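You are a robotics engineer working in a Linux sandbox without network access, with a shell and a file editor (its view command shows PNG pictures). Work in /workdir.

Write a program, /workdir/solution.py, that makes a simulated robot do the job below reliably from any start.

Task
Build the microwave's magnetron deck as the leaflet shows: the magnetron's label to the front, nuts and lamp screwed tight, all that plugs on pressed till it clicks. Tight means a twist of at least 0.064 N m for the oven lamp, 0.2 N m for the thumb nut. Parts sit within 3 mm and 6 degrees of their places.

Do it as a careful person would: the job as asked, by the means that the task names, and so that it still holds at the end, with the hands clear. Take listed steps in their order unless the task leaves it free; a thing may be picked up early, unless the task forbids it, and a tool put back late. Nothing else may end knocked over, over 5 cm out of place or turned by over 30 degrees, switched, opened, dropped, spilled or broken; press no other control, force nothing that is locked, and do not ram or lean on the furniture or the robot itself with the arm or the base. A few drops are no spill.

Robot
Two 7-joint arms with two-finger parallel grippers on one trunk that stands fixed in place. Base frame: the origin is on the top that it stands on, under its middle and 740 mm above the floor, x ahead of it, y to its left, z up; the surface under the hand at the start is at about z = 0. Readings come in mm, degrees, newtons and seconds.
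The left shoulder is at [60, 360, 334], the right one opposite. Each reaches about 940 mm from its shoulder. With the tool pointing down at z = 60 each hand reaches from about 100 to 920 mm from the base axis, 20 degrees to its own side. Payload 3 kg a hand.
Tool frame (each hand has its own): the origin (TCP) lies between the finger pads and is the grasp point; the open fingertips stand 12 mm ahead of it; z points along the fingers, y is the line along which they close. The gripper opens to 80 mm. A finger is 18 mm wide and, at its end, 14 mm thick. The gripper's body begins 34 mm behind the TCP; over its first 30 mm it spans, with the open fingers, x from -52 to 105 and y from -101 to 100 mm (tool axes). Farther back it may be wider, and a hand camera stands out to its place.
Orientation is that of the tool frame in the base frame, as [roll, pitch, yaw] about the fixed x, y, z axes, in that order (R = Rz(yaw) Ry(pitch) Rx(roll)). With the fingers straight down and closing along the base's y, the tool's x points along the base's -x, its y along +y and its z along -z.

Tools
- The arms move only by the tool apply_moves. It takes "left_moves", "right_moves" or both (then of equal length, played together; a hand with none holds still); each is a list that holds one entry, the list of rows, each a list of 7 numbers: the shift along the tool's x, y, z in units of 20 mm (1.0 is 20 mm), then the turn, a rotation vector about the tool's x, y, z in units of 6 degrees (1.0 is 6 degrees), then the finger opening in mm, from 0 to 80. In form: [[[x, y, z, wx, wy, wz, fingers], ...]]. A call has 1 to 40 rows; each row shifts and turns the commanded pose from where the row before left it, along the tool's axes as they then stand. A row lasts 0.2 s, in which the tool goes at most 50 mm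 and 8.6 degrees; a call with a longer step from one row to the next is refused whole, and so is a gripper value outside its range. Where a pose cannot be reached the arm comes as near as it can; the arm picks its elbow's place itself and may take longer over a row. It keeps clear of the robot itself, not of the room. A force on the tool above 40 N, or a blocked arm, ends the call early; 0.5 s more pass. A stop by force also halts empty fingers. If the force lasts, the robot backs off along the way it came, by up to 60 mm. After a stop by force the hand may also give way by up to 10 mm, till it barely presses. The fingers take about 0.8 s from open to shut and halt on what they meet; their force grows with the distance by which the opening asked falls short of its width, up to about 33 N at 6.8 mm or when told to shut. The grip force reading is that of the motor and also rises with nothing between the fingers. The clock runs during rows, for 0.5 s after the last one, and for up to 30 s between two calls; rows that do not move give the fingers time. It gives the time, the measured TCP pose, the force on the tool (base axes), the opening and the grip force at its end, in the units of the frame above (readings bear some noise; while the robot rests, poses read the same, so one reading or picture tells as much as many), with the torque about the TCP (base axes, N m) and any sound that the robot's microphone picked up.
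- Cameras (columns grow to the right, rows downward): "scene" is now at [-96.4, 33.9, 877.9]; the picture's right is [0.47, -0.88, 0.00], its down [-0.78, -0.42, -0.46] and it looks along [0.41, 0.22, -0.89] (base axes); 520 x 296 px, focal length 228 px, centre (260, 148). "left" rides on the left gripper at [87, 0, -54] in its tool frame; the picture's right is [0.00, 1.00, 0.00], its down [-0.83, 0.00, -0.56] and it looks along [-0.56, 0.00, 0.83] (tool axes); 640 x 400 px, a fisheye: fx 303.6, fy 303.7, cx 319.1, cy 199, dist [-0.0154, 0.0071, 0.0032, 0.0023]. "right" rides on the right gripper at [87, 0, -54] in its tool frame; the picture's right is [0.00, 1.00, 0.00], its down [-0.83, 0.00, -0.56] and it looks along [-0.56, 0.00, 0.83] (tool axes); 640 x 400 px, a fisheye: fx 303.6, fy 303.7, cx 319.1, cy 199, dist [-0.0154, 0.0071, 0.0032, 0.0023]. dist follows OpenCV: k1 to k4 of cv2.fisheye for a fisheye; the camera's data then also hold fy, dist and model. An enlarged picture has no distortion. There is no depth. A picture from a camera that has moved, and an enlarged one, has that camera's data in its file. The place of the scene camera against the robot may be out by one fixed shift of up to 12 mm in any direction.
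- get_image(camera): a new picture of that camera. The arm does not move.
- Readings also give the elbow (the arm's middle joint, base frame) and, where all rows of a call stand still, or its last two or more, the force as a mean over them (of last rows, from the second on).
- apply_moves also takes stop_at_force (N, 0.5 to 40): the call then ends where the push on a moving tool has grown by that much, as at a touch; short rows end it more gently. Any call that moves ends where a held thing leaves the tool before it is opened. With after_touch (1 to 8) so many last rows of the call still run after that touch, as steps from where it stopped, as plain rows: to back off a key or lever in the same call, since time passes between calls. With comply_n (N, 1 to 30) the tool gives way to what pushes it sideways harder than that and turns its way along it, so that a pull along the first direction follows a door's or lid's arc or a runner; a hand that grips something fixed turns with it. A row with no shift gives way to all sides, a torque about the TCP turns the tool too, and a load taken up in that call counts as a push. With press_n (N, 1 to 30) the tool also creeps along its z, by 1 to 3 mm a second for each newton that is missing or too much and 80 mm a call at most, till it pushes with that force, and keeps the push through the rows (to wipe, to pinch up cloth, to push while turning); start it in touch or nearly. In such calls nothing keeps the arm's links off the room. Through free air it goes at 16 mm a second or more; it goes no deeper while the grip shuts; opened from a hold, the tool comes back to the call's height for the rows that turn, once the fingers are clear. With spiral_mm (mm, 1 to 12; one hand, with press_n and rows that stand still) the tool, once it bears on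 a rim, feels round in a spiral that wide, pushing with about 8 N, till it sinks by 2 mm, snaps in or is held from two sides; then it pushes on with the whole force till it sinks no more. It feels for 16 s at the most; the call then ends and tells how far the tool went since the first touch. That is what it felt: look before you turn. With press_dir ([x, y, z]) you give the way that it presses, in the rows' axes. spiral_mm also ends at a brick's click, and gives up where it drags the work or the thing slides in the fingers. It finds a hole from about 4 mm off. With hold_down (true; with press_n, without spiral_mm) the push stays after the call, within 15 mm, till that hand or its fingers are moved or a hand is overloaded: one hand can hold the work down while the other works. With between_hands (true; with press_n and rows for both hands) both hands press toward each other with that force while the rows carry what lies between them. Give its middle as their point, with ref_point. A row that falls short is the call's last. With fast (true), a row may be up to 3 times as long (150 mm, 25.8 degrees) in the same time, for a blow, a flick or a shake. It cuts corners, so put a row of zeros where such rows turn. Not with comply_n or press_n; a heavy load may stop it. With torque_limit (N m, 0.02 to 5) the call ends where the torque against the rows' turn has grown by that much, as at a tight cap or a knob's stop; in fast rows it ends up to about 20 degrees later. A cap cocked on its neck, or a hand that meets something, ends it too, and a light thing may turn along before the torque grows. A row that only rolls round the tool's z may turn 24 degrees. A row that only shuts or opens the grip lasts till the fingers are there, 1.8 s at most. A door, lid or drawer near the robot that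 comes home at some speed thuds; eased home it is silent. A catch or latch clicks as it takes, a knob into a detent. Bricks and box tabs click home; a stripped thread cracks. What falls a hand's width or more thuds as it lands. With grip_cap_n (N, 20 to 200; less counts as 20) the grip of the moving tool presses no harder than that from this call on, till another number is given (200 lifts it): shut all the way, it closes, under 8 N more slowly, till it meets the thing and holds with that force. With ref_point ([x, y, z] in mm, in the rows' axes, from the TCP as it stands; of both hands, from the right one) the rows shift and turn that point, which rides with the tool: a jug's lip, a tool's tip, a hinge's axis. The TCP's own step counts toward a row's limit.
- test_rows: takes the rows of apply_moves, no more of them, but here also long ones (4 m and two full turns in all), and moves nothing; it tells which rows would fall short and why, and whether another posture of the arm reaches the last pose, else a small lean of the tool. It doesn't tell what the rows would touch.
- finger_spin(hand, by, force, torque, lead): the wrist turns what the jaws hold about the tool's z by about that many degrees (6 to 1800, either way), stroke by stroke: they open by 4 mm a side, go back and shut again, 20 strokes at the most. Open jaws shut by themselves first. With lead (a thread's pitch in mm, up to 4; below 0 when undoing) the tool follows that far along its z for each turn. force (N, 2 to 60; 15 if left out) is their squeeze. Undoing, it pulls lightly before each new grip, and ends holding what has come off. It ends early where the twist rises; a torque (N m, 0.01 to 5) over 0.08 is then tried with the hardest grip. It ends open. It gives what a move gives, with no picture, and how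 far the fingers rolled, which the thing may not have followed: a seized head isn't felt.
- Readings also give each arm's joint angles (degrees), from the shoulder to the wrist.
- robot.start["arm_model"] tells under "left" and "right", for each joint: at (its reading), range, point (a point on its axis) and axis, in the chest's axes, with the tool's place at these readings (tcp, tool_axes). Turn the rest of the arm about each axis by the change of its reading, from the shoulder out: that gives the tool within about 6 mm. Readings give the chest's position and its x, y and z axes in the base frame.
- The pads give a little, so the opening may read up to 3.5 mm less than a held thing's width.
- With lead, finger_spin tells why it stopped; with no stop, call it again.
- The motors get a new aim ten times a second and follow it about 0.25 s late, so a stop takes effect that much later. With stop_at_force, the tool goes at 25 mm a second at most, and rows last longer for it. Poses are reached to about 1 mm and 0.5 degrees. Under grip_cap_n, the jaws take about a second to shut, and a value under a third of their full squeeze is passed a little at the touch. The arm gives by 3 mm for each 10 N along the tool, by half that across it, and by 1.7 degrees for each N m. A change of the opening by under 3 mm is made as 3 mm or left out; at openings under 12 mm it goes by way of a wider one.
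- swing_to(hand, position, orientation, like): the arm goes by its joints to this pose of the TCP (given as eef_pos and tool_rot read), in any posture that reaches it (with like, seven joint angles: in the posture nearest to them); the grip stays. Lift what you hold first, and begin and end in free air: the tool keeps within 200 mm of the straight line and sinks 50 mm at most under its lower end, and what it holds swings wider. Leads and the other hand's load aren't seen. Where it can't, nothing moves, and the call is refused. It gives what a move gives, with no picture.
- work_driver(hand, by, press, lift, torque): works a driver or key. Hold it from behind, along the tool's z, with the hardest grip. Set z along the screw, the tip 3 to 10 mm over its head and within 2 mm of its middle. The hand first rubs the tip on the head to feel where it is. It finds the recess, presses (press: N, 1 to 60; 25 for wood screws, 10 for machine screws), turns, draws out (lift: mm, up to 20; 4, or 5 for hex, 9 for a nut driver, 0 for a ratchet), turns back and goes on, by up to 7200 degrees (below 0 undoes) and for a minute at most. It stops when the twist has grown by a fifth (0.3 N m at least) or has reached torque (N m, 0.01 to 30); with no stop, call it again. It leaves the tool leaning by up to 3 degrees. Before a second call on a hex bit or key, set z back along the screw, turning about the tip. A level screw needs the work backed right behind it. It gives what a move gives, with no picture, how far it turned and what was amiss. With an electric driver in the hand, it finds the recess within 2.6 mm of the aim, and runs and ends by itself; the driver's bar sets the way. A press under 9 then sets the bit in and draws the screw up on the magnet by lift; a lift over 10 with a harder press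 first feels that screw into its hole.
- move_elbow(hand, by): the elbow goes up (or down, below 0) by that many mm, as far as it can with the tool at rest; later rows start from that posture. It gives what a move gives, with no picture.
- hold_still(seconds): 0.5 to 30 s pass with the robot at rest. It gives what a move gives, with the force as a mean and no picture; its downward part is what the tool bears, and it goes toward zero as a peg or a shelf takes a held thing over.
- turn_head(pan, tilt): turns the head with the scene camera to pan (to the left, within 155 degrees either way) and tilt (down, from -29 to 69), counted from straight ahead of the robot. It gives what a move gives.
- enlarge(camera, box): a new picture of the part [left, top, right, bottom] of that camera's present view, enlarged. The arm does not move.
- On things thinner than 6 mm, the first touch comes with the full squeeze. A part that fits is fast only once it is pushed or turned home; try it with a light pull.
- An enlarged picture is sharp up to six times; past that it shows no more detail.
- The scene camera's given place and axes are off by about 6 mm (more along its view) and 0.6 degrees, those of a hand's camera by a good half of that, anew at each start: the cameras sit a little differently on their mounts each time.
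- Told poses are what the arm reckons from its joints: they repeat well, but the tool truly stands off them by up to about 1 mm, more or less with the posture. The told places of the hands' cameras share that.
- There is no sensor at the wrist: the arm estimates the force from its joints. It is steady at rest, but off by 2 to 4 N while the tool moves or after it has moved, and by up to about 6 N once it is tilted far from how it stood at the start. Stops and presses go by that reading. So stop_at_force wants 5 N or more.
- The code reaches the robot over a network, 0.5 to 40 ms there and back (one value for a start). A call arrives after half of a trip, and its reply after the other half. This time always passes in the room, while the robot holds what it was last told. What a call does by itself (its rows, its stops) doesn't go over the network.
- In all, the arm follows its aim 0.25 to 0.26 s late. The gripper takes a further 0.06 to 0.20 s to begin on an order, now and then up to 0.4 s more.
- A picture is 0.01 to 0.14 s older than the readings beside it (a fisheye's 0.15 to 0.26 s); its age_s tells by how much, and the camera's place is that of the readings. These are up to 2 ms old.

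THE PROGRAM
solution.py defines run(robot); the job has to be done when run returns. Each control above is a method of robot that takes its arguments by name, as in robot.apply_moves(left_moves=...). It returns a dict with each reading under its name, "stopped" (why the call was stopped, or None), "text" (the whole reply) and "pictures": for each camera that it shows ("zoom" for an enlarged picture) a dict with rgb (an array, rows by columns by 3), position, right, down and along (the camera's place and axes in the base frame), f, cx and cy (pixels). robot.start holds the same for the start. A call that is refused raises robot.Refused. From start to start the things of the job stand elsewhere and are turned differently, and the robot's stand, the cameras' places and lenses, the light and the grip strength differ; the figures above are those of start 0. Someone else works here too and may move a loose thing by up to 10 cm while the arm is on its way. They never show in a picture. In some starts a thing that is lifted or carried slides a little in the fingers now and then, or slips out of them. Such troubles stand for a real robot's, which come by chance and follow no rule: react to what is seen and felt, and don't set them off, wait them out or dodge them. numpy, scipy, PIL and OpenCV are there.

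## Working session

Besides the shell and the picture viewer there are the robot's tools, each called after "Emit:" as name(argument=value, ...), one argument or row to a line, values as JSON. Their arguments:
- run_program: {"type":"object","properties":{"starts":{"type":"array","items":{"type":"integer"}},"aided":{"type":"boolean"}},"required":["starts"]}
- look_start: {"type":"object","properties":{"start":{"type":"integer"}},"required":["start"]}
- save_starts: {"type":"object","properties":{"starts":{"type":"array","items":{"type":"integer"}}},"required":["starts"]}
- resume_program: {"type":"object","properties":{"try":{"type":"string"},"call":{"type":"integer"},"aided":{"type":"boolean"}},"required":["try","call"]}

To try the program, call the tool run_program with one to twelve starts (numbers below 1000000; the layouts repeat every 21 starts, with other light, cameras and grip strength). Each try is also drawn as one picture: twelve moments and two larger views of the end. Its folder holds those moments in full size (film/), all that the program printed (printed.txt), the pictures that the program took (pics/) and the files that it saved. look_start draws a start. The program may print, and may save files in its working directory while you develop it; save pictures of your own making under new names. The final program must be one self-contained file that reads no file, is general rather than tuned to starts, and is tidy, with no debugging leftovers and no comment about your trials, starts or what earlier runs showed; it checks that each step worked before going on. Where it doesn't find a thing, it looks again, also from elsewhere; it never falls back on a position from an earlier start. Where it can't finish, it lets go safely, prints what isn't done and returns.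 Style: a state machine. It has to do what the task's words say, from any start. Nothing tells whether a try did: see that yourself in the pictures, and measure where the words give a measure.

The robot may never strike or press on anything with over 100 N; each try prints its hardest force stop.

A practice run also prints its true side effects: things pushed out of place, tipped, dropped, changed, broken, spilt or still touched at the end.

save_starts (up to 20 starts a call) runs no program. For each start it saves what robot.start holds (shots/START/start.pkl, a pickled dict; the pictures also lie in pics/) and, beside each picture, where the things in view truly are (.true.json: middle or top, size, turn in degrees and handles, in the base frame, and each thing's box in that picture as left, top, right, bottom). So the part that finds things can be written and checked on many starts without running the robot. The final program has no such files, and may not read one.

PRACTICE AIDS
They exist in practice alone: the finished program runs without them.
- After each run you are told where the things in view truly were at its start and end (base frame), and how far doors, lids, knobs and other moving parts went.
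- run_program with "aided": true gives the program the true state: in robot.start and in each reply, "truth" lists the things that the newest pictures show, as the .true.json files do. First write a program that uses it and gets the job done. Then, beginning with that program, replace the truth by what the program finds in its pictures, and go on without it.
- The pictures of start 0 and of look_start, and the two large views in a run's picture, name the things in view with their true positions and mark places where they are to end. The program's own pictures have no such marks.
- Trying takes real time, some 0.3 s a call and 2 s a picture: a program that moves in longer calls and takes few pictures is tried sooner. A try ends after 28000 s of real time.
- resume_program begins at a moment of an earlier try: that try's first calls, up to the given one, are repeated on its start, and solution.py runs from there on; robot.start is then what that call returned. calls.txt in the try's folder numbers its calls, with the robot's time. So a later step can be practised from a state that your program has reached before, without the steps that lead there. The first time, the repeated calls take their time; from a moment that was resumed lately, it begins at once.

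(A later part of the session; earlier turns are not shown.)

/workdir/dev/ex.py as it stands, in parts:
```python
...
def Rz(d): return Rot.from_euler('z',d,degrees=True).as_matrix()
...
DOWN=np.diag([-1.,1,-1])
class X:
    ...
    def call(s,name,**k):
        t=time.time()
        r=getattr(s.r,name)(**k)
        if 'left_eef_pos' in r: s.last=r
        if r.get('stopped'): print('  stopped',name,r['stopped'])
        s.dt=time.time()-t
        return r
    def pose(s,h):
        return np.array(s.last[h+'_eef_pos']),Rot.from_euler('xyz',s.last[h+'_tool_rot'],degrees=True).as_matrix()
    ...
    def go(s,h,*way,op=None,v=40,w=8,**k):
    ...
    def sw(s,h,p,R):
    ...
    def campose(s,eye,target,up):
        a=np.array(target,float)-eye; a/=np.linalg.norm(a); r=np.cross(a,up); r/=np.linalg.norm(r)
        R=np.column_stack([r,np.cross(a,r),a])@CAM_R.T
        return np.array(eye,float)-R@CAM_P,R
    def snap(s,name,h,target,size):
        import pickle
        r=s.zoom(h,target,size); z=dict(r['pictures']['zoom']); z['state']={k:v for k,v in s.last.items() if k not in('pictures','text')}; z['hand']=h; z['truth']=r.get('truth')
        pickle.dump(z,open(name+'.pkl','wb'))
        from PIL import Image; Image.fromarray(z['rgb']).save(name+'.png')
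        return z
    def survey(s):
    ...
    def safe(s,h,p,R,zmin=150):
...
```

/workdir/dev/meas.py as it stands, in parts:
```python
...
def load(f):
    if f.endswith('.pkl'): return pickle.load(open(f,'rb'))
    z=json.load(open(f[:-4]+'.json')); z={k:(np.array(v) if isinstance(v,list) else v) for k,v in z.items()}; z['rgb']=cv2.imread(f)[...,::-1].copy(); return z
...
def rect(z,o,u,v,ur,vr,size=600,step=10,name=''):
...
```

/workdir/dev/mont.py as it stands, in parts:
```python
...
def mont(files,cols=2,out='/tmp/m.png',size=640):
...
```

```bash
cd /workdir; ls runs runs/008_start2 runs/007_start2 | head -150 | tr '\n' ' '; python3 -c "
import json
for t in json.load(open('shots/8/pics/000_scene.true.json'))['things'] if isinstance(json.load(open('shots/8/pics/000_scene.true.json')),dict) else json.load(open('shots/8/pics/000_scene.true.json')): print(t)
"
```

```text
runs: 002_start1 003_start0 004_start0 005_start0 006_start0 007_start2 007_start4 008_start2 008_start4  runs/007_start2: boot_0.pkl boot_0.png boot_180.pkl boot_180.png boot_270.pkl boot_270.png boot_None.pkl boot_None.png calls.txt capacitor_0.pkl capacitor_0.png capacitor_180.pkl capacitor_180.png capacitor_90.pkl capacitor_90.png capacitor_None.pkl capacitor_None.png cutout_0.pkl cutout_0.png cutout_180.pkl cutout_180.png cutout_270.pkl cutout_270.png cutout_90.pkl cutout_90.png cutout_None.pkl cutout_None.png duct_180.pkl duct_180.png duct_90.pkl duct_90.png duct_None.pkl duct_None.png film film.png fuse_0.pkl fuse_0.png fuse_180.pkl fuse_180.png fuse_270.pkl fuse_270.png fuse_None.pkl fuse_None.png gasket_270.pkl gasket_270.png gasket_None.pkl gasket_None.png grommet_0.pkl grommet_0.png grommet_180.pkl grommet_180.png grommet_270.pkl grommet_270.png grommet_90.pkl grommet_90.png grommet_None.pkl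 grommet_None.png lamp_180.pkl lamp_180.png lamp_270.pkl lamp_270.png lamp_90.pkl lamp_90.png lid_270.pkl lid_270.png lid_None.pkl lid_None.png log.txt magnetron_0.pkl magnetron_0.png magnetron_180.pkl magnetron_180.png magnetron_90.pkl magnetron_90.png magnetron_None.pkl magnetron_None.png motor_270.pkl motor_270.png motor_None.pkl motor_None.png nut_0.pkl nut_0.png nut_180.pkl nut_180.png nut_90.pkl nut_90.png nut_None.pkl nut_None.png pics printed.txt relay_0.pkl relay_0.png relay_180.pkl relay_180.png relay_270.pkl relay_270.png relay_90.pkl relay_90.png relay_None.pkl relay_None.png solution.py wheel_0.pkl wheel_0.png wheel_180.pkl wheel_180.png wheel_270.pkl wheel_270.png wheel_None.pkl wheel_None.png  runs/008_start2: calls.txt deck_left_0_-100_40.pkl deck_left_0_-100_40.png deck_left_0_-45_55.pkl deck_left_0_-45_55.png deck_left_0_0_45.pkl deck_left_0_0_45.png deck_left_0_180_89.pkl deck_left_0_180_89.png deck_left_0_45_55.pkl deck_left_0_45_55.png deck_left_1_-45_55.pkl deck_left_1_-45_55.png deck_left_1_0_45.pkl deck_left_1_0_45.png deck_left_1_180_89.pkl deck_left_1_180_89.png deck_left_1_45_55.pkl deck_left_1_45_55.png deck_left_2_-45_55.pkl deck_left_2_-45_55.png deck_left_2_0_45.pkl deck_left_2_0_45.png deck_left_2_100_40.pkl deck_left_2_100_40.png deck_left_2_180_89.pkl deck_left_2_180_89.png {'name': 'magnetron deck', 'centre': [309.0, -40.0, 30.0], 'size': [430.0, 200.0, 59.0], 'yaw': -90.0, 'tilt': 0, 'foot_top_z': [0.0, 59.0], 'box': [202, 131, 318, 189]}
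{'name': 'mesh gasket', 'centre': [472.0, 26.0, 19.0], 'size': [41.0, 41.0, 4.0], 'yaw': -88.0, 'tilt': 0, 'foot_top_z': [17.0, 21.0], 'box': [233, 119, 243, 128]}
{'name': 'magnetron', 'centre': [285.0, 288.0, 65.0], 'size': [86.0, 180.0, 105.0], 'yaw': -89.0, 'tilt': 0, 'foot_top_z': [12.0, 117.0], 'box': [150, 149, 182, 195]}
{'name': 'fan motor', 'centre': [330.0, -343.0, 27.0], 'size': [54.0, 164.0, 53.0], 'yaw': -94.0, 'tilt': 0, 'foot_top_z': [0.0, 53.0], 'box': [325, 129, 343, 166]}
{'name': 'air duct', 'centre': [454.0, 369.0, 50.0], 'size': [44.0, 106.0, 100.0], 'yaw': -6.0, 'tilt': 0, 'foot_top_z': [0.0, 100.0], 'box': [137, 121, 168, 142]}
{'name': 'capacitor', 'centre': [544.0, -317.0, 45.0], 'size': [50.0, 32.0, 89.0], 'yaw': 121.0, 'tilt': 0, 'foot_top_z': [0.0, 89.0], 'box': [310, 88, 325, 109]}
{'name': 'rubber grommet', 'centre': [426.0, -458.0, 6.0], 'size': [18.0, 18.0, 12.0], 'yaw': 101.0, 'tilt': 0, 'foot_top_z': [0.0, 12.0]}
{'name': 'thumb nut', 'centre': [273.0, -418.0, 16.0], 'size': [26.0, 26.0, 15.0], 'yaw': 10.0, 'tilt': 0, 'foot_top_z': [8.0, 23.0], 'box': [352, 153, 360, 160]}
{'name': 'thumb nut', 'centre': [293.0, -471.0, 16.0], 'size': [26.0, 26.0, 15.0], 'yaw': -89.0, 'tilt': 0, 'foot_top_z': [8.0, 23.0], 'box': [364, 147, 372, 154]}
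{'name': 'thumb nut', 'centre': [352.0, -415.0, 16.0], 'size': [26.0, 26.0, 15.0], 'yaw': -89.0, 'tilt': 0, 'foot_top_z': [8.0, 23.0], 'box': [346, 135, 353, 142]}
{'name': 'thumb nut', 'centre': [340.0, -469.0, 16.0], 'size': [26.0, 26.0, 15.0], 'yaw': -93.0, 'tilt': 3, 'foot_top_z': [8.0, 24.0], 'box': [360, 137, 368, 143]}
{'name': 'thermal cutout', 'centre': [139.0, 196.0, 10.0], 'size': [19.0, 19.0, 25.0], 'yaw': 171.0, 'tilt': 90, 'foot_top_z': [0.0, 19.0], 'box': [194, 205, 200, 213]}
{'name': 'filter box lid', 'centre': [469.0, 101.0, 20.0], 'size': [56.0, 64.0, 23.0], 'yaw': -88.0, 'tilt': 0, 'foot_top_z': [8.0, 31.0], 'box': [213, 119, 228, 135]}
{'name': 'blower wheel', 'centre': [99.0, -10.0, 14.0], 'size': [54.0, 54.0, 28.0], 'yaw': -137.0, 'tilt': 0, 'foot_top_z': [0.0, 28.0], 'box': [248, 205, 264, 219]}
{'name': 'cartridge fuse', 'centre': [479.0, -235.0, 21.0], 'size': [38.0, 10.0, 10.0], 'yaw': -90.0, 'tilt': 9, 'foot_top_z': [15.0, 27.0]}
{'name': 'power relay', 'centre': [536.0, -401.0, 14.0], 'size': [30.0, 28.0, 40.0], 'yaw': -12.0, 'tilt': 90, 'foot_top_z': [0.0, 28.0], 'box': [330, 98, 341, 107]}
```

```bash
cd /workdir; ls runs/008_start2 | tr '\n' ' '; cd dev; python3 - <<'E'
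from meas import *
import pickle
from mont import mont
d=pickle.load(open('deck3.pkl','rb')); print({k:round(v,1) for k,v in d[0].items()}); print(d[2])
ims=[cv2.imread('../runs/008_start2/deck_left_2_180_89.png'),cv2.imread('../runs/007_start2/capacitor_None.png'),cv2.imread('../runs/007_start4/capacitor_None.png'),cv2.imread('../runs/007_start2/capacitor_0.png'),cv2.imread('../runs/007_start2/capacitor_90.png'),cv2.imread('../runs/007_start2/capacitor_180.png')]
cv2.imwrite('/tmp/m.png',np.vstack([np.hstack([cv2.resize(i,(500,500)) for i in ims[k:k+3]]) for k in(0,3)]))
E
cat mont.py
```

```text
calls.txt deck_left_0_-100_40.pkl deck_left_0_-100_40.png deck_left_0_-45_55.pkl deck_left_0_-45_55.png deck_left_0_0_45.pkl deck_left_0_0_45.png deck_left_0_180_89.pkl deck_left_0_180_89.png deck_left_0_45_55.pkl deck_left_0_45_55.png deck_left_1_-45_55.pkl deck_left_1_-45_55.png deck_left_1_0_45.pkl deck_left_1_0_45.png deck_left_1_180_89.pkl deck_left_1_180_89.png deck_left_1_45_55.pkl deck_left_1_45_55.png deck_left_2_-45_55.pkl deck_left_2_-45_55.png deck_left_2_0_45.pkl deck_left_2_0_45.png deck_left_2_100_40.pkl deck_left_2_100_40.png deck_left_2_180_89.pkl deck_left_2_180_89.png deck_left_2_45_55.pkl deck_left_2_45_55.png deck_left_3_180_89.pkl deck_left_3_180_89.png deck_right_0_0_45.pkl deck_right_0_0_45.png deck_right_0_180_89.pkl deck_right_0_180_89.png deck_right_1_0_45.pkl deck_right_1_0_45.png deck_right_1_180_89.pkl deck_right_1_180_89.png deck_right_2_0_45.pkl deck_right_2_0_45.png deck_right_2_100_40.pkl deck_right_2_100_40.png deck_right_2_180_89.pkl deck_right_2_180_89.png deck_right_3_180_89.pkl deck_right_3_180_89.png early_left_0_-100_40.pkl early_left_0_-100_40.png early_left_0_-45_55.pkl early_left_0_-45_55.png early_left_0_0_45.pkl early_left_0_0_45.png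 early_left_0_180_89.pkl early_left_0_180_89.png early_left_0_45_55.pkl early_left_0_45_55.png film film.png log.txt own_left_0.pkl own_left_0.png own_left_20.pkl own_left_20.png own_left_40.pkl own_left_40.png own_left_80.pkl own_left_80.png own_right_0.pkl own_right_0.png own_right_20.pkl own_right_20.png own_right_40.pkl own_right_40.png own_right_80.pkl own_right_80.png pics printed.txt solution.py {'z0': 9, 'z': 12, 'wx': -110, 'ww': np.float64(79.4), 'wl': np.float64(181.0), 'wz': np.float64(36.0), 'cr': np.float64(12.5), 'ci': np.float64(10.0), 'cz': np.float64(39.2), 'sy': 75, 'wr': np.float64(8.1), 'wsz': np.float64(40.7), 'sz': np.float64(58.3), 'lx': -190, 'ly': -50, 'lr0': np.float64(16.0), 'lz0': np.float64(15.9), 'lr': np.float64(12.9), 'lz': np.float64(32.2), 'li': np.float64(8.2), 'px': -18, 'py': 45, 'pr': np.float64(3.0), 'pz': np.float64(27.1), 'mx': 65, 'my': 68, 'mz': np.float64(44.1), 'bx': np.float64(-18.2), 'by': np.float64(-83.2), 'bw': np.float64(69.8), 'bh': np.float64(21.7), 'hx': 165, 'hy': 60, 'hw': np.float64(57.7), 'hh': np.float64(39.6), 'hz': np.float64(33.8), 'hi': np.float64(52.2), 'hj': np.float64(34.0), 'ry': -5, 'rw': np.float64(35.9), 'rz': np.float64(23.9), 'sx': np.float64(7.0), 'sw': np.float64(4.0), 'sh': np.float64(9.2), 'fy': -66, 'fw': np.float64(49.7), 'fh': np.float64(25.7), 'fz': np.float64(15.9), 'cx': np.float64(14.5), 'cw': np.float64(5.8), 'co': np.float64(8.3), 'cin': np.float64(5.6), 'ctz': np.float64(25.3), 'rx': 165, 'fx': 165, 'sr': np.float64(3.0), 'L': np.float64(429.5), 'W': np.float64(199.5)}
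[array([[ 5.05292503e-02,  9.98722578e-01,  7.91477971e-05,
         2.60210001e+02],
       [-9.98722539e-01,  5.05292250e-02,  2.94169417e-04,
         4.89241140e+01],
       [ 2.89794361e-04, -9.39108490e-05,  9.99999954e-01,
         1.29496238e-04],
       [ 0.00000000e+00,  0.00000000e+00,  0.00000000e+00,
         1.00000000e+00]]), array([[-1.59558556e-02,  9.99872667e-01, -2.45641903e-04,
         2.91967912e+02],
       [-9.99872608e-01, -1.59559574e-02, -4.18075907e-04,
         1.34880058e+02],
       [-4.21942124e-04,  2.38939852e-04,  9.99999882e-01,
        -8.62495771e-04],
       [ 0.00000000e+00,  0.00000000e+00,  0.00000000e+00,
         1.00000000e+00]])]
import sys, numpy as np, cv2
def mont(files,cols=2,out='/tmp/m.png',size=640):
    ims=[]
    for f in files:
        im=cv2.imread(f) if isinstance(f,str) else f
        s=size/max(im.shape[:2]); im=cv2.resize(im,None,fx=s,fy=s,interpolation=cv2.INTER_AREA if s<1 else cv2.INTER_CUBIC)
        if isinstance(f,str): cv2.putText(im,f.split('/')[-1][:-4],(4,14),0,0.45,(0,255,255),1)
        ims.append(im)
    H=max(i.shape[0] for i in ims); W=max(i.shape[1] for i in ims)
    ims=[cv2.copyMakeBorder(i,0,H-i.shape[0],0,W-i.shape[1],0) for i in ims]
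    while len(ims)%cols: ims.append(ims[0]*0)
    cv2.imwrite(out,np.vstack([np.hstack(ims[i:i+cols]) for i in range(0,len(ims),cols)]))
if __name__=='__main__':
    mont(sys.argv[3:],int(sys.argv[1]),size=int(sys.argv[2]))
```

View /tmp/m.png

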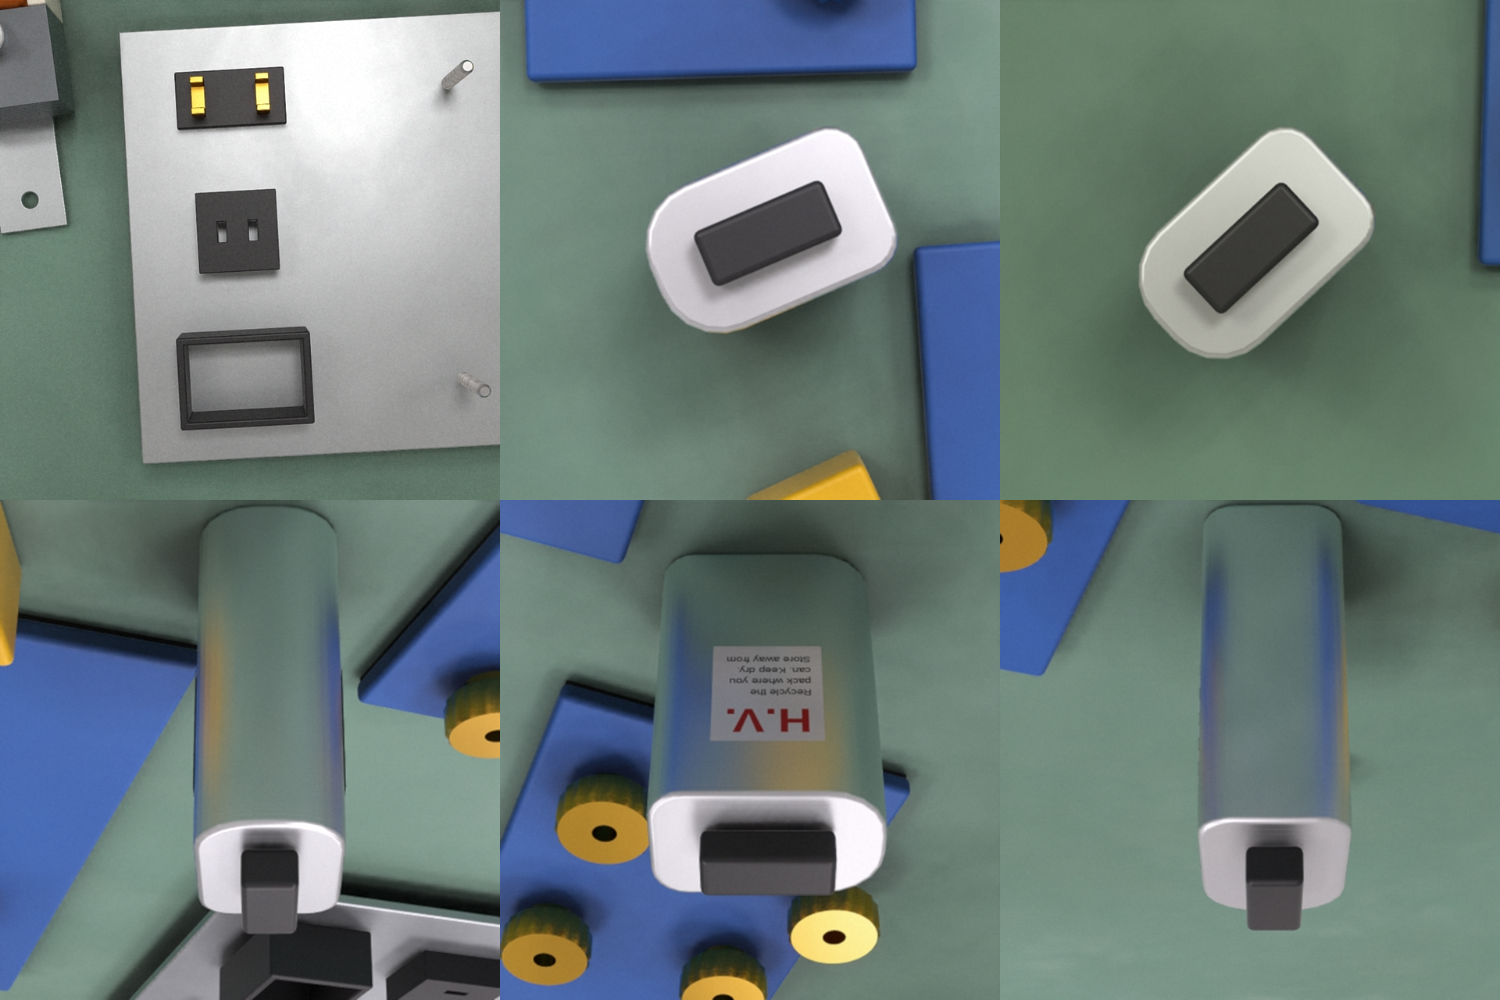

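```bash
cd /workdir; python3 - <<'E'
import json,glob
for s in range(20):
    seen={}
    for f in glob.glob(f'shots/{s}/pics/*.true.json'):
        d=json.load(open(f)); d=d['things'] if isinstance(d,dict) else d
        for t in d: seen[(t['name'],tuple(t['centre']))]=t
    print(s,[(t['name'][-5:],t['centre'],t['size'] if 'board' in t['name'] else '',t['yaw']) for t in seen.values() if t['name'] in('parts board','magnetron deck','mesh gasket','cartridge fuse')])
E
cat > solution.py <<'E'
import sys; sys.path.insert(0,'/workdir/dev')
from ex import *
def run(robot):
    x=X(robot)
    th=x.survey()
    for t in th: print(t['name'],t['centre'],t['size'],t['yaw'],t['tilt'])
    g=lambda n:[t for t in th if t['name']==n][0]['centre']
    gas=np.array(g('mesh gasket')); fu=np.array(g('cartridge fuse')); nuts=np.mean([t['centre'] for t in th if t['name']=='thumb nut'],0); mag=np.array(g('magnetron'))
    def view(name,h,tg,az,el,d,size):
        tg=np.array(tg,float)
        eye=tg+d*np.array([np.cos(np.radians(az))*np.cos(np.radians(el)),np.sin(np.radians(az))*np.cos(np.radians(el)),np.sin(np.radians(el))])
        for up in ([0,0,-1],[0,1,-1],[0,-1,-1],[1,0,-1],[-1,0,-1],[0,0,1]):
            p,R=x.campose(eye,tg,up)
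            if x.safe(h,p,R,130) is not None and x.sw(h,p,R):
                x.call('hold_still',seconds=.5); x.snap(name,h,tg,size); return
        print('no view',name)
    for h,items in(('left',[('A',gas+[0,100,-10],330),('M',[mag[0],mag[1],20],260)]),('right',[('B',fu+[0,-40,-10],330),('N',[nuts[0]-20,nuts[1],10],240)])):
        for n,tg,size in items:
            for az,el in((180,85),(180,50),(110,50),(-110,50)):
                view(f'{n}_{az}_{el}',h,tg,az,el,330,size)
                p,R=x.pose(h); x.go(h,(p+[0,0,max(0,330-p[2])],R))
        yc=g('magnetron deck')[1]; k=1 if h=='left' else -1
        view('L1'+h,h,[590,yc,160],180-k*55,25,600,650)
        view('L2'+h,h,[590,yc,160],180-k*20,50,500,650)
        view('mast'+h,h,[0,0,250],k*35,15,550,700)
        x.sw(h,[300,k*650,400],Rz(k*50)@DOWN)
    x.call('get_image',camera='scene')
E
```

```text
0 [(' deck', [280.0, 250.0, 30.0], '', -90.0), ('asket', [455.0, 326.0, 19.0], '', -87.0), (' fuse', [479.0, 65.0, 21.0], '', -90.0)]
1 [(' deck', [310.0, 58.0, 30.0], '', -94.0), ('asket', [478.0, 170.0, 19.0], '', -90.0), (' fuse', [479.0, -135.0, 21.0], '', -90.0)]
2 [(' deck', [261.0, 49.0, 30.0], '', -87.0), ('asket', [474.0, 173.0, 19.0], '', -90.0), (' fuse', [456.0, -100.0, 21.0], '', -86.0)]
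3 [(' deck', [306.0, 275.0, 30.0], '', -91.0), ('asket', [480.0, 365.0, 19.0], '', -89.0), (' fuse', [479.0, 65.0, 21.0], '', -90.0)]
4 [(' deck', [292.0, 135.0, 30.0], '', -91.0), ('asket', [478.0, 270.0, 19.0], '', -90.0), (' fuse', [464.0, -48.0, 21.0], '', -92.0)]
5 [(' deck', [313.0, 50.0, 30.0], '', -90.0), ('asket', [478.0, 170.0, 19.0], '', -90.0), (' fuse', [471.0, -139.0, 21.0], '', -92.0)]
6 [(' deck', [297.0, 155.0, 30.0], '', -87.0), ('asket', [478.0, 270.0, 19.0], '', -90.0), (' fuse', [470.0, -35.0, 21.0], '', -87.0)]
7 [(' deck', [253.0, 54.0, 30.0], '', -97.0), ('asket', [447.0, 191.0, 19.0], '', -92.0), (' fuse', [457.0, -117.0, 21.0], '', -83.0)]
8 [(' deck', [309.0, -40.0, 30.0], '', -90.0), ('asket', [472.0, 26.0, 19.0], '', -88.0), (' fuse', [479.0, -235.0, 21.0], '', -90.0)]
9 [(' deck', [307.0, 279.0, 30.0], '', -92.0), ('asket', [478.0, 370.0, 19.0], '', -90.0), (' fuse', [479.0, 65.0, 21.0], '', -90.0)]
10 [(' deck', [266.0, 164.0, 30.0], '', -99.0), ('asket', [478.0, 270.0, 19.0], '', -90.0), (' fuse', [479.0, -35.0, 21.0], '', -90.0)]
11 [(' deck', [269.0, 69.0, 30.0], '', -95.0), ('asket', [478.0, 170.0, 19.0], '', -90.0), (' fuse', [472.0, -154.0, 21.0], '', -91.0), ('board', [478.0, 270.0, 11.0], [270.0, 70.0, 22.0], -90.0)]
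12 [(' deck', [313.0, 150.0, 30.0], '', -90.0), ('asket', [478.0, 270.0, 19.0], '', -90.0), (' fuse', [479.0, -35.0, 21.0], '', -90.0)]
13 [(' deck', [315.0, 56.0, 30.0], '', -91.0), ('asket', [478.0, 170.0, 19.0], '', -90.0), (' fuse', [479.0, -135.0, 21.0], '', -90.0)]
14 [(' deck', [269.0, 99.0, 30.0], '', -88.0), ('asket', [428.0, 220.0, 19.0], '', -90.0), (' fuse', [429.0, -85.0, 21.0], '', -90.0)]
15 [(' deck', [298.0, 147.0, 30.0], '', -91.0), ('asket', [476.0, 255.0, 19.0], '', -87.0), (' fuse', [466.0, -49.0, 21.0], '', -89.0)]
16 [(' deck', [309.0, 233.0, 30.0], '', -91.0), ('asket', [478.0, 370.0, 19.0], '', -90.0), (' fuse', [472.0, 85.0, 21.0], '', -88.0)]
17 [(' deck', [313.0, 266.0, 30.0], '', -90.0), ('asket', [478.0, 370.0, 19.0], '', -90.0), (' fuse', [479.0, 65.0, 21.0], '', -90.0)]
18 [(' deck', [284.0, 255.0, 30.0], '', -87.0), ('asket', [448.0, 308.0, 19.0], '', -91.0), (' fuse', [479.0, 65.0, 21.0], '', -90.0)]
19 [(' deck', [313.0, -50.0, 30.0], '', -90.0), ('asket', [478.0, 70.0, 19.0], '', -90.0), (' fuse', [479.0, -235.0, 21.0], '', -90.0)]
```

Emit:
run_program(
  starts=[8],
  aided=true,
)

```text
start 8: the program ran to its end; ended at 121 s after 84 calls; force stops 0; side effects: none; picture: runs/009_start8/film.png
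truly, at the start (base frame, mm): magnetron deck middle [309.0, -40.0, 30.0], turned -90.0 degrees; mesh gasket middle [472.0, 26.0, 19.0], turned -88.0 degrees; magnetron middle [285.0, 288.0, 65.0], turned -89.0 degrees; fan motor middle [330.0, -343.0, 27.0], turned -94.0 degrees; air duct middle [454.0, 369.0, 50.0], turned -6.0 degrees; capacitor middle [544.0, -317.0, 45.0], turned 121.0 degrees; rubber grommet middle [426.0, -458.0, 6.0], turned 101.0 degrees; thumb nut middle [273.0, -418.0, 16.0], turned 10.0 degrees; thumb nut middle [293.0, -471.0, 16.0], turned -89.0 degrees; thumb nut middle [352.0, -415.0, 16.0], turned -89.0 degrees; thumb nut middle [340.0, -469.0, 16.0], turned -93.0 degrees; thermal cutout middle [139.0, 196.0, 10.0], turned 171.0 degrees; filter box lid middle [469.0, 101.0, 20.0], turned -88.0 degrees; blower wheel middle [99.0, -10.0, 14.0], turned -137.0 degrees; cartridge fuse middle [479.0, -235.0, 21.0], turned -90.0 degrees; power relay middle [536.0, -401.0, 14.0], turned -12.0 degrees
truly, at the end (base frame, mm): magnetron deck middle [309.0, -40.0, 30.0], turned -90.0 degrees; mesh gasket middle [472.0, 26.0, 19.0], turned -88.0 degrees; magnetron middle [285.0, 288.0, 65.0], turned -89.0 degrees; fan motor middle [330.0, -343.0, 27.0], turned -94.0 degrees; air duct middle [454.0, 369.0, 50.0], turned -6.0 degrees; capacitor middle [544.0, -317.0, 45.0], turned 121.0 degrees; rubber grommet middle [426.0, -458.0, 6.0], turned 101.0 degrees; rubber grommet middle [66.0, -529.0, 6.0], turned -103.0 degrees; thumb nut middle [273.0, -418.0, 16.0], turned 10.0 degrees; thumb nut middle [293.0, -471.0, 16.0], turned -89.0 degrees; thumb nut middle [352.0, -415.0, 16.0], turned -89.0 degrees; thumb nut middle [340.0, -469.0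, 16.0], turned -93.0 degrees; thermal cutout middle [139.0, 196.0, 10.0], turned 171.0 degrees; filter box lid middle [469.0, 101.0, 20.0], turned -88.0 degrees; blower wheel middle [99.0, -10.0, 14.0], turned -137.0 degrees; cartridge fuse middle [479.0, -235.0, 21.0], turned -90.0 degrees
. -46. 155.  17.  84. -29.] got [  2. -11. -45. 155.  17.  84. -29.] err [-0.3  0.3  0. ] t 2.3 2.1
sw left [269. 125. 195.] like [  4.  14.  52. 133. -17.  96.  49.] got [  6.  13.  51. 133. -17.  96.  49.] err [-0.   0.3 -0.3] t 3.3 3.0
sw left [337. 322. 412.] like [ -1. -67.  -5. 163.  23.  68. -65.] got [ -0. -67.  -6. 164.  22.  68. -64.] err [-0.   0.  -0.3] t 3.0 2.6
sw left [374.  38. 498.] like [ -0. -30.  36. 119.  16.  81.  11.] got [  0. -30.  36. 119.  16.  81.  12.] err [ 0.1 -0.2 -0.6] t 2.7 2.3
sw left [352. 247. 408.] like [   1.  -25.    2.  134.   25.  104. -143.] got [   4.  -25.   -0.  134.   25.  104. -142.] err [-0.1  0.1  0.4] t 4.6 4.2
sw left [300 650 400] like [-43. -33.  -6. 140.  -4.  73.   3.] got [-43. -33.  -6. 140.  -3.  73.   3.] err [-0.1  0.  -0.4] t 4.4 3.7
sw right [ 500. -275.  250.] like [-12.   6.  22. 121.   3.  82.   9.] got [-12.   6.  22. 121.   2.  82.   9.] err [-0.2  1.1 -0.1] t 2.0 2.3
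sw right [ 344. -310.  207.] like [ 68. -47. -64. 158. 145. -27. -99.] got [ 70. -50. -64. 159. 140. -28. -93.] err [-0.4 -0.4 -0.1] t 4.0 3.5
  off by 67.7 right [ 344.1 -309.3  262.3] [59.3, -43.8, -55.5, 153.0, 163.5, -32.8, -115.1]
sw right [ 438. -162.  219.] like [-23. -17.  53. 148.  11.  43.  91.] got [-23. -16.  53. 148.  11.  43.  91.] err [-0.   0.1 -0.1] t 5.6 4.6
sw right [ 438. -388.  219.] like [ -2. -20.  -4. 159.   7.  40. -81.] got [ -1. -20.  -5. 159.   6.  40. -80.] err [-0.4  0.4 -0.1] t 4.7 4.0
sw right [ 315. -443.  249.] like [ -3. -25. -10. 155. -10.  79.  -7.] got [ -4. -25. -10. 155. -10.  79.  -7.] err [-0.  -0.2 -0.1] t 2.4 2.3
no view N_180_50
sw right [ 278. -280.  185.] like [  4.  -8.  37. 155. -21.  83.  31.] got [  6.  -7.  35. 155. -21.  83.  32.] err [ 0.2  0.2 -0.3] t 2.0 1.8
sw right [ 278. -607.  185.] like [-12.  16. -44. 130.  18.  96. -49.] got [-11.  16. -45. 130.  18.  96. -49.] err [-0.3  0.  -0.1] t 2.9 2.7
sw right [ 337. -402.  412.] like [-10. -61. -13. 159.  19.  73. -77.] got [-11. -61. -12. 159.  19.  73. -78.] err [-0.3 -0.1 -0.3] t 2.4 2.2
sw right [ 374. -118.  498.] like [  3. -37.  26. 127.  15.  82.   3.] got [  2. -38.  26. 127.  15.  82.   3.] err [-0.4  0.5 -0.7] t 2.9 2.3
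sw right [ 352. -247.  408.] like [   1.  -25.    2.  134.   25.  104. -143.] got [   5.  -25.   -1.  134.   25.  104. -142.] err [-0.  -0.5 -0. ] t 4.4 3.8
sw right [ 300 -650  400] like [-43. -33.  -6. 140.  -4.  73.   3.] got [-42. -33.  -7. 140.  -4.  73.   3.] err [-0.2 -0.2  0. ] t 4.4 3.6
```

```bash
cd /workdir/runs/009_start8; ls *.png; python3 ../../dev/mont.py 4 440 A_*.png B_*.png M_*.png N_*.png && cp /tmp/m.png /tmp/a.png; python3 ../../dev/mont.py 3 500 L*.png mast*.png
```

```text
A_-110_50.png
A_110_50.png
A_180_50.png
A_180_85.png
B_-110_50.png
B_110_50.png
B_180_50.png
B_180_85.png
L1left.png
L1right.png
L2left.png
L2right.png
M_-110_50.png
M_110_50.png
M_180_85.png
N_-110_50.png
N_110_50.png
N_180_85.png
film.png
mastleft.png
mastright.png
```

View /tmp/a.png

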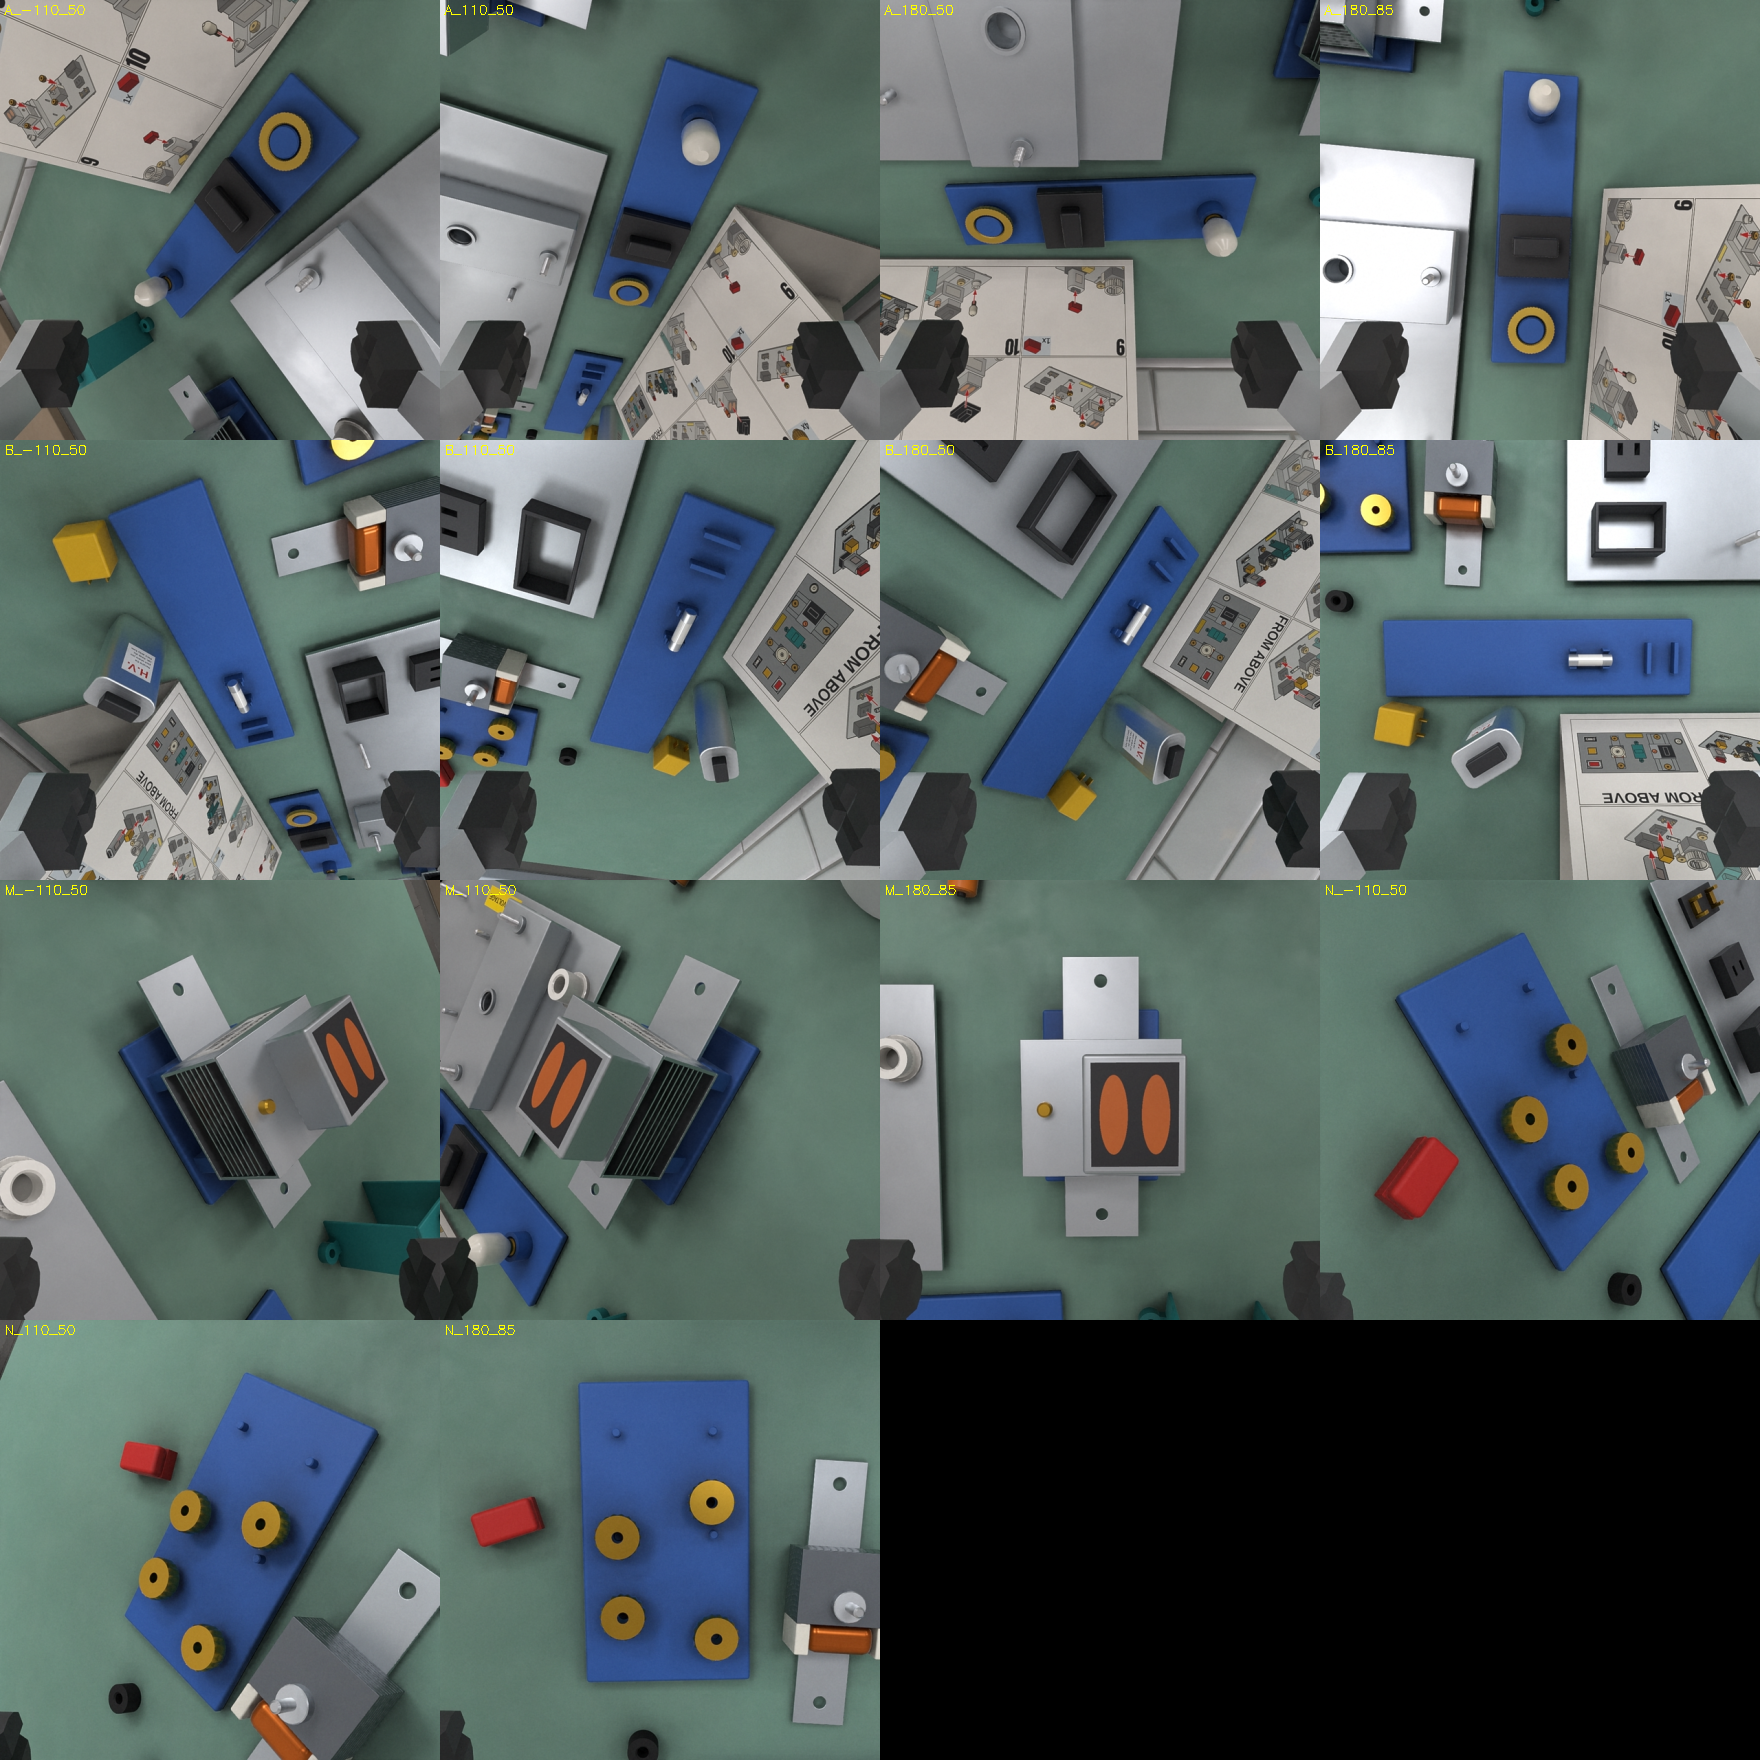

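View /tmp/m.png

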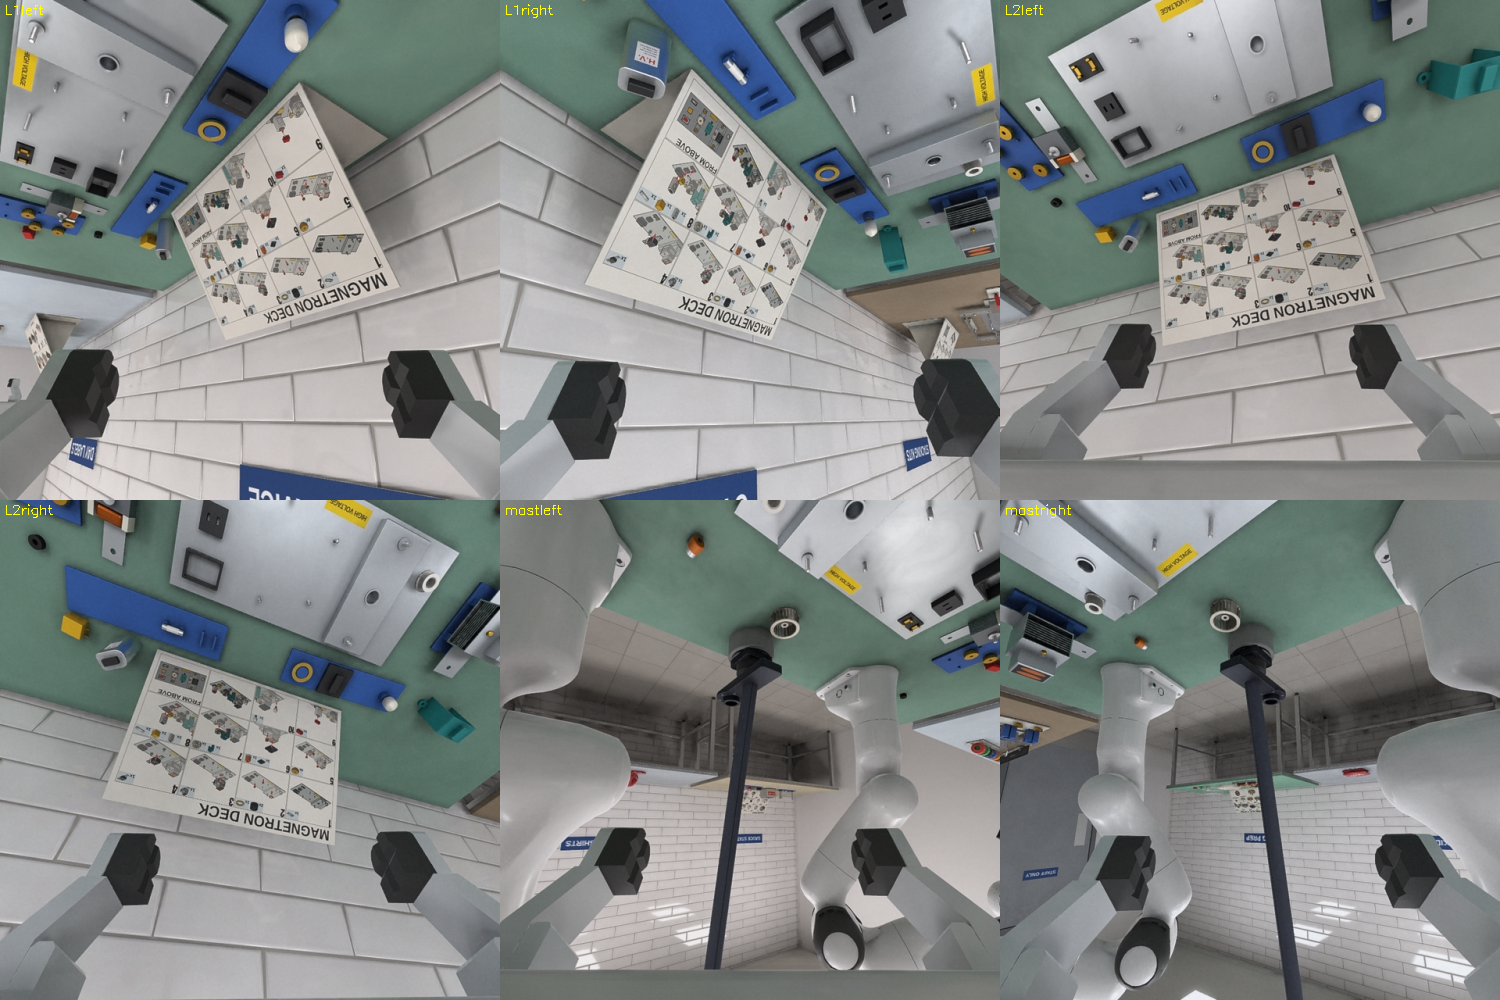

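```bash
cd /workdir/dev; python3 - <<'E'
from meas import *
from mont import mont
R='../runs/009_start8/'
L=lambda n:load(R+n+'.pkl')
u,v=[0,-1,0],[1,0,0]
ims=[rect(L('A_180_85'),[472,140,8],u,v,(-150,150),(-50,50),900,10,'A'),rect(L('A_180_50'),[472,140,0],u,[0,0,1],(-150,150),(-30,70),900,10,'A side'),
rect(L('B_180_85'),[479,-285,8],u,v,(-150,150),(-50,50),900,10,'B'),rect(L('B_180_50'),[479,-285,0],u,[0,0,1],(-150,150),(-30,70),900,10,'B side'),
rect(L('N_180_85'),[290,-443,8],v,[0,1,0],(-150,150),(-60,60),900,10,'N'),rect(L('M_180_85'),[285,288,8],v,[0,1,0],(-150,150),(-60,60),900,10,'M')]
mont(ims,2,size=900)
def tri(obs):
    A=np.zeros((3,3));b=np.zeros(3)
    for n,(x,y) in obs:
        z=L(n); d=(x*640/500-z['cx'])/z['f']*np.array(z['right'])+(y*640/500-z['cy'])/z['f']*np.array(z['down'])+z['along']; d/=np.linalg.norm(d); P=np.eye(3)-np.outer(d,d); A+=P;b+=P@z['position']
    return np.linalg.solve(A,b).round()
print(L('L1left')['rgb'].shape)
print('bl',tri([('L1left',(301,83)),('L1right',(327,208)),('L2left',(333,154)),('L2right',(341,211))]))
print('br',tri([('L1left',(172,216)),('L1right',(193,68)),('L2left',(157,213)),('L2right',(158,149))]))
print('tl',tri([('L1left',(400,288)),('L1right',(271,339)),('L2left',(386,298)),('L2right',(334,345))]))
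print('tr',tri([('L1left',(226,338)),('L1right',(85,284)),('L2left',(163,345)),('L2right',(103,299))]))
print('mastfoot',tri([('mastleft',(250,140)),('mastright',(250,140))]),'tip',tri([('mastleft',(279,170)),('mastright',(222,167))]),'pole',tri([('mastleft',(213,465)),('mastright',(287,465))]))
E
```

```text
(640, 640, 3)
bl [531. 159.   4.]
br [ 529. -260.    5.]
tl [679. 159. 265.]
tr [ 681. -260.  263.]
mastfoot [-1.  5. -3.] tip [ 92.   2. 114.] pole [-124.    4.  658.]
```

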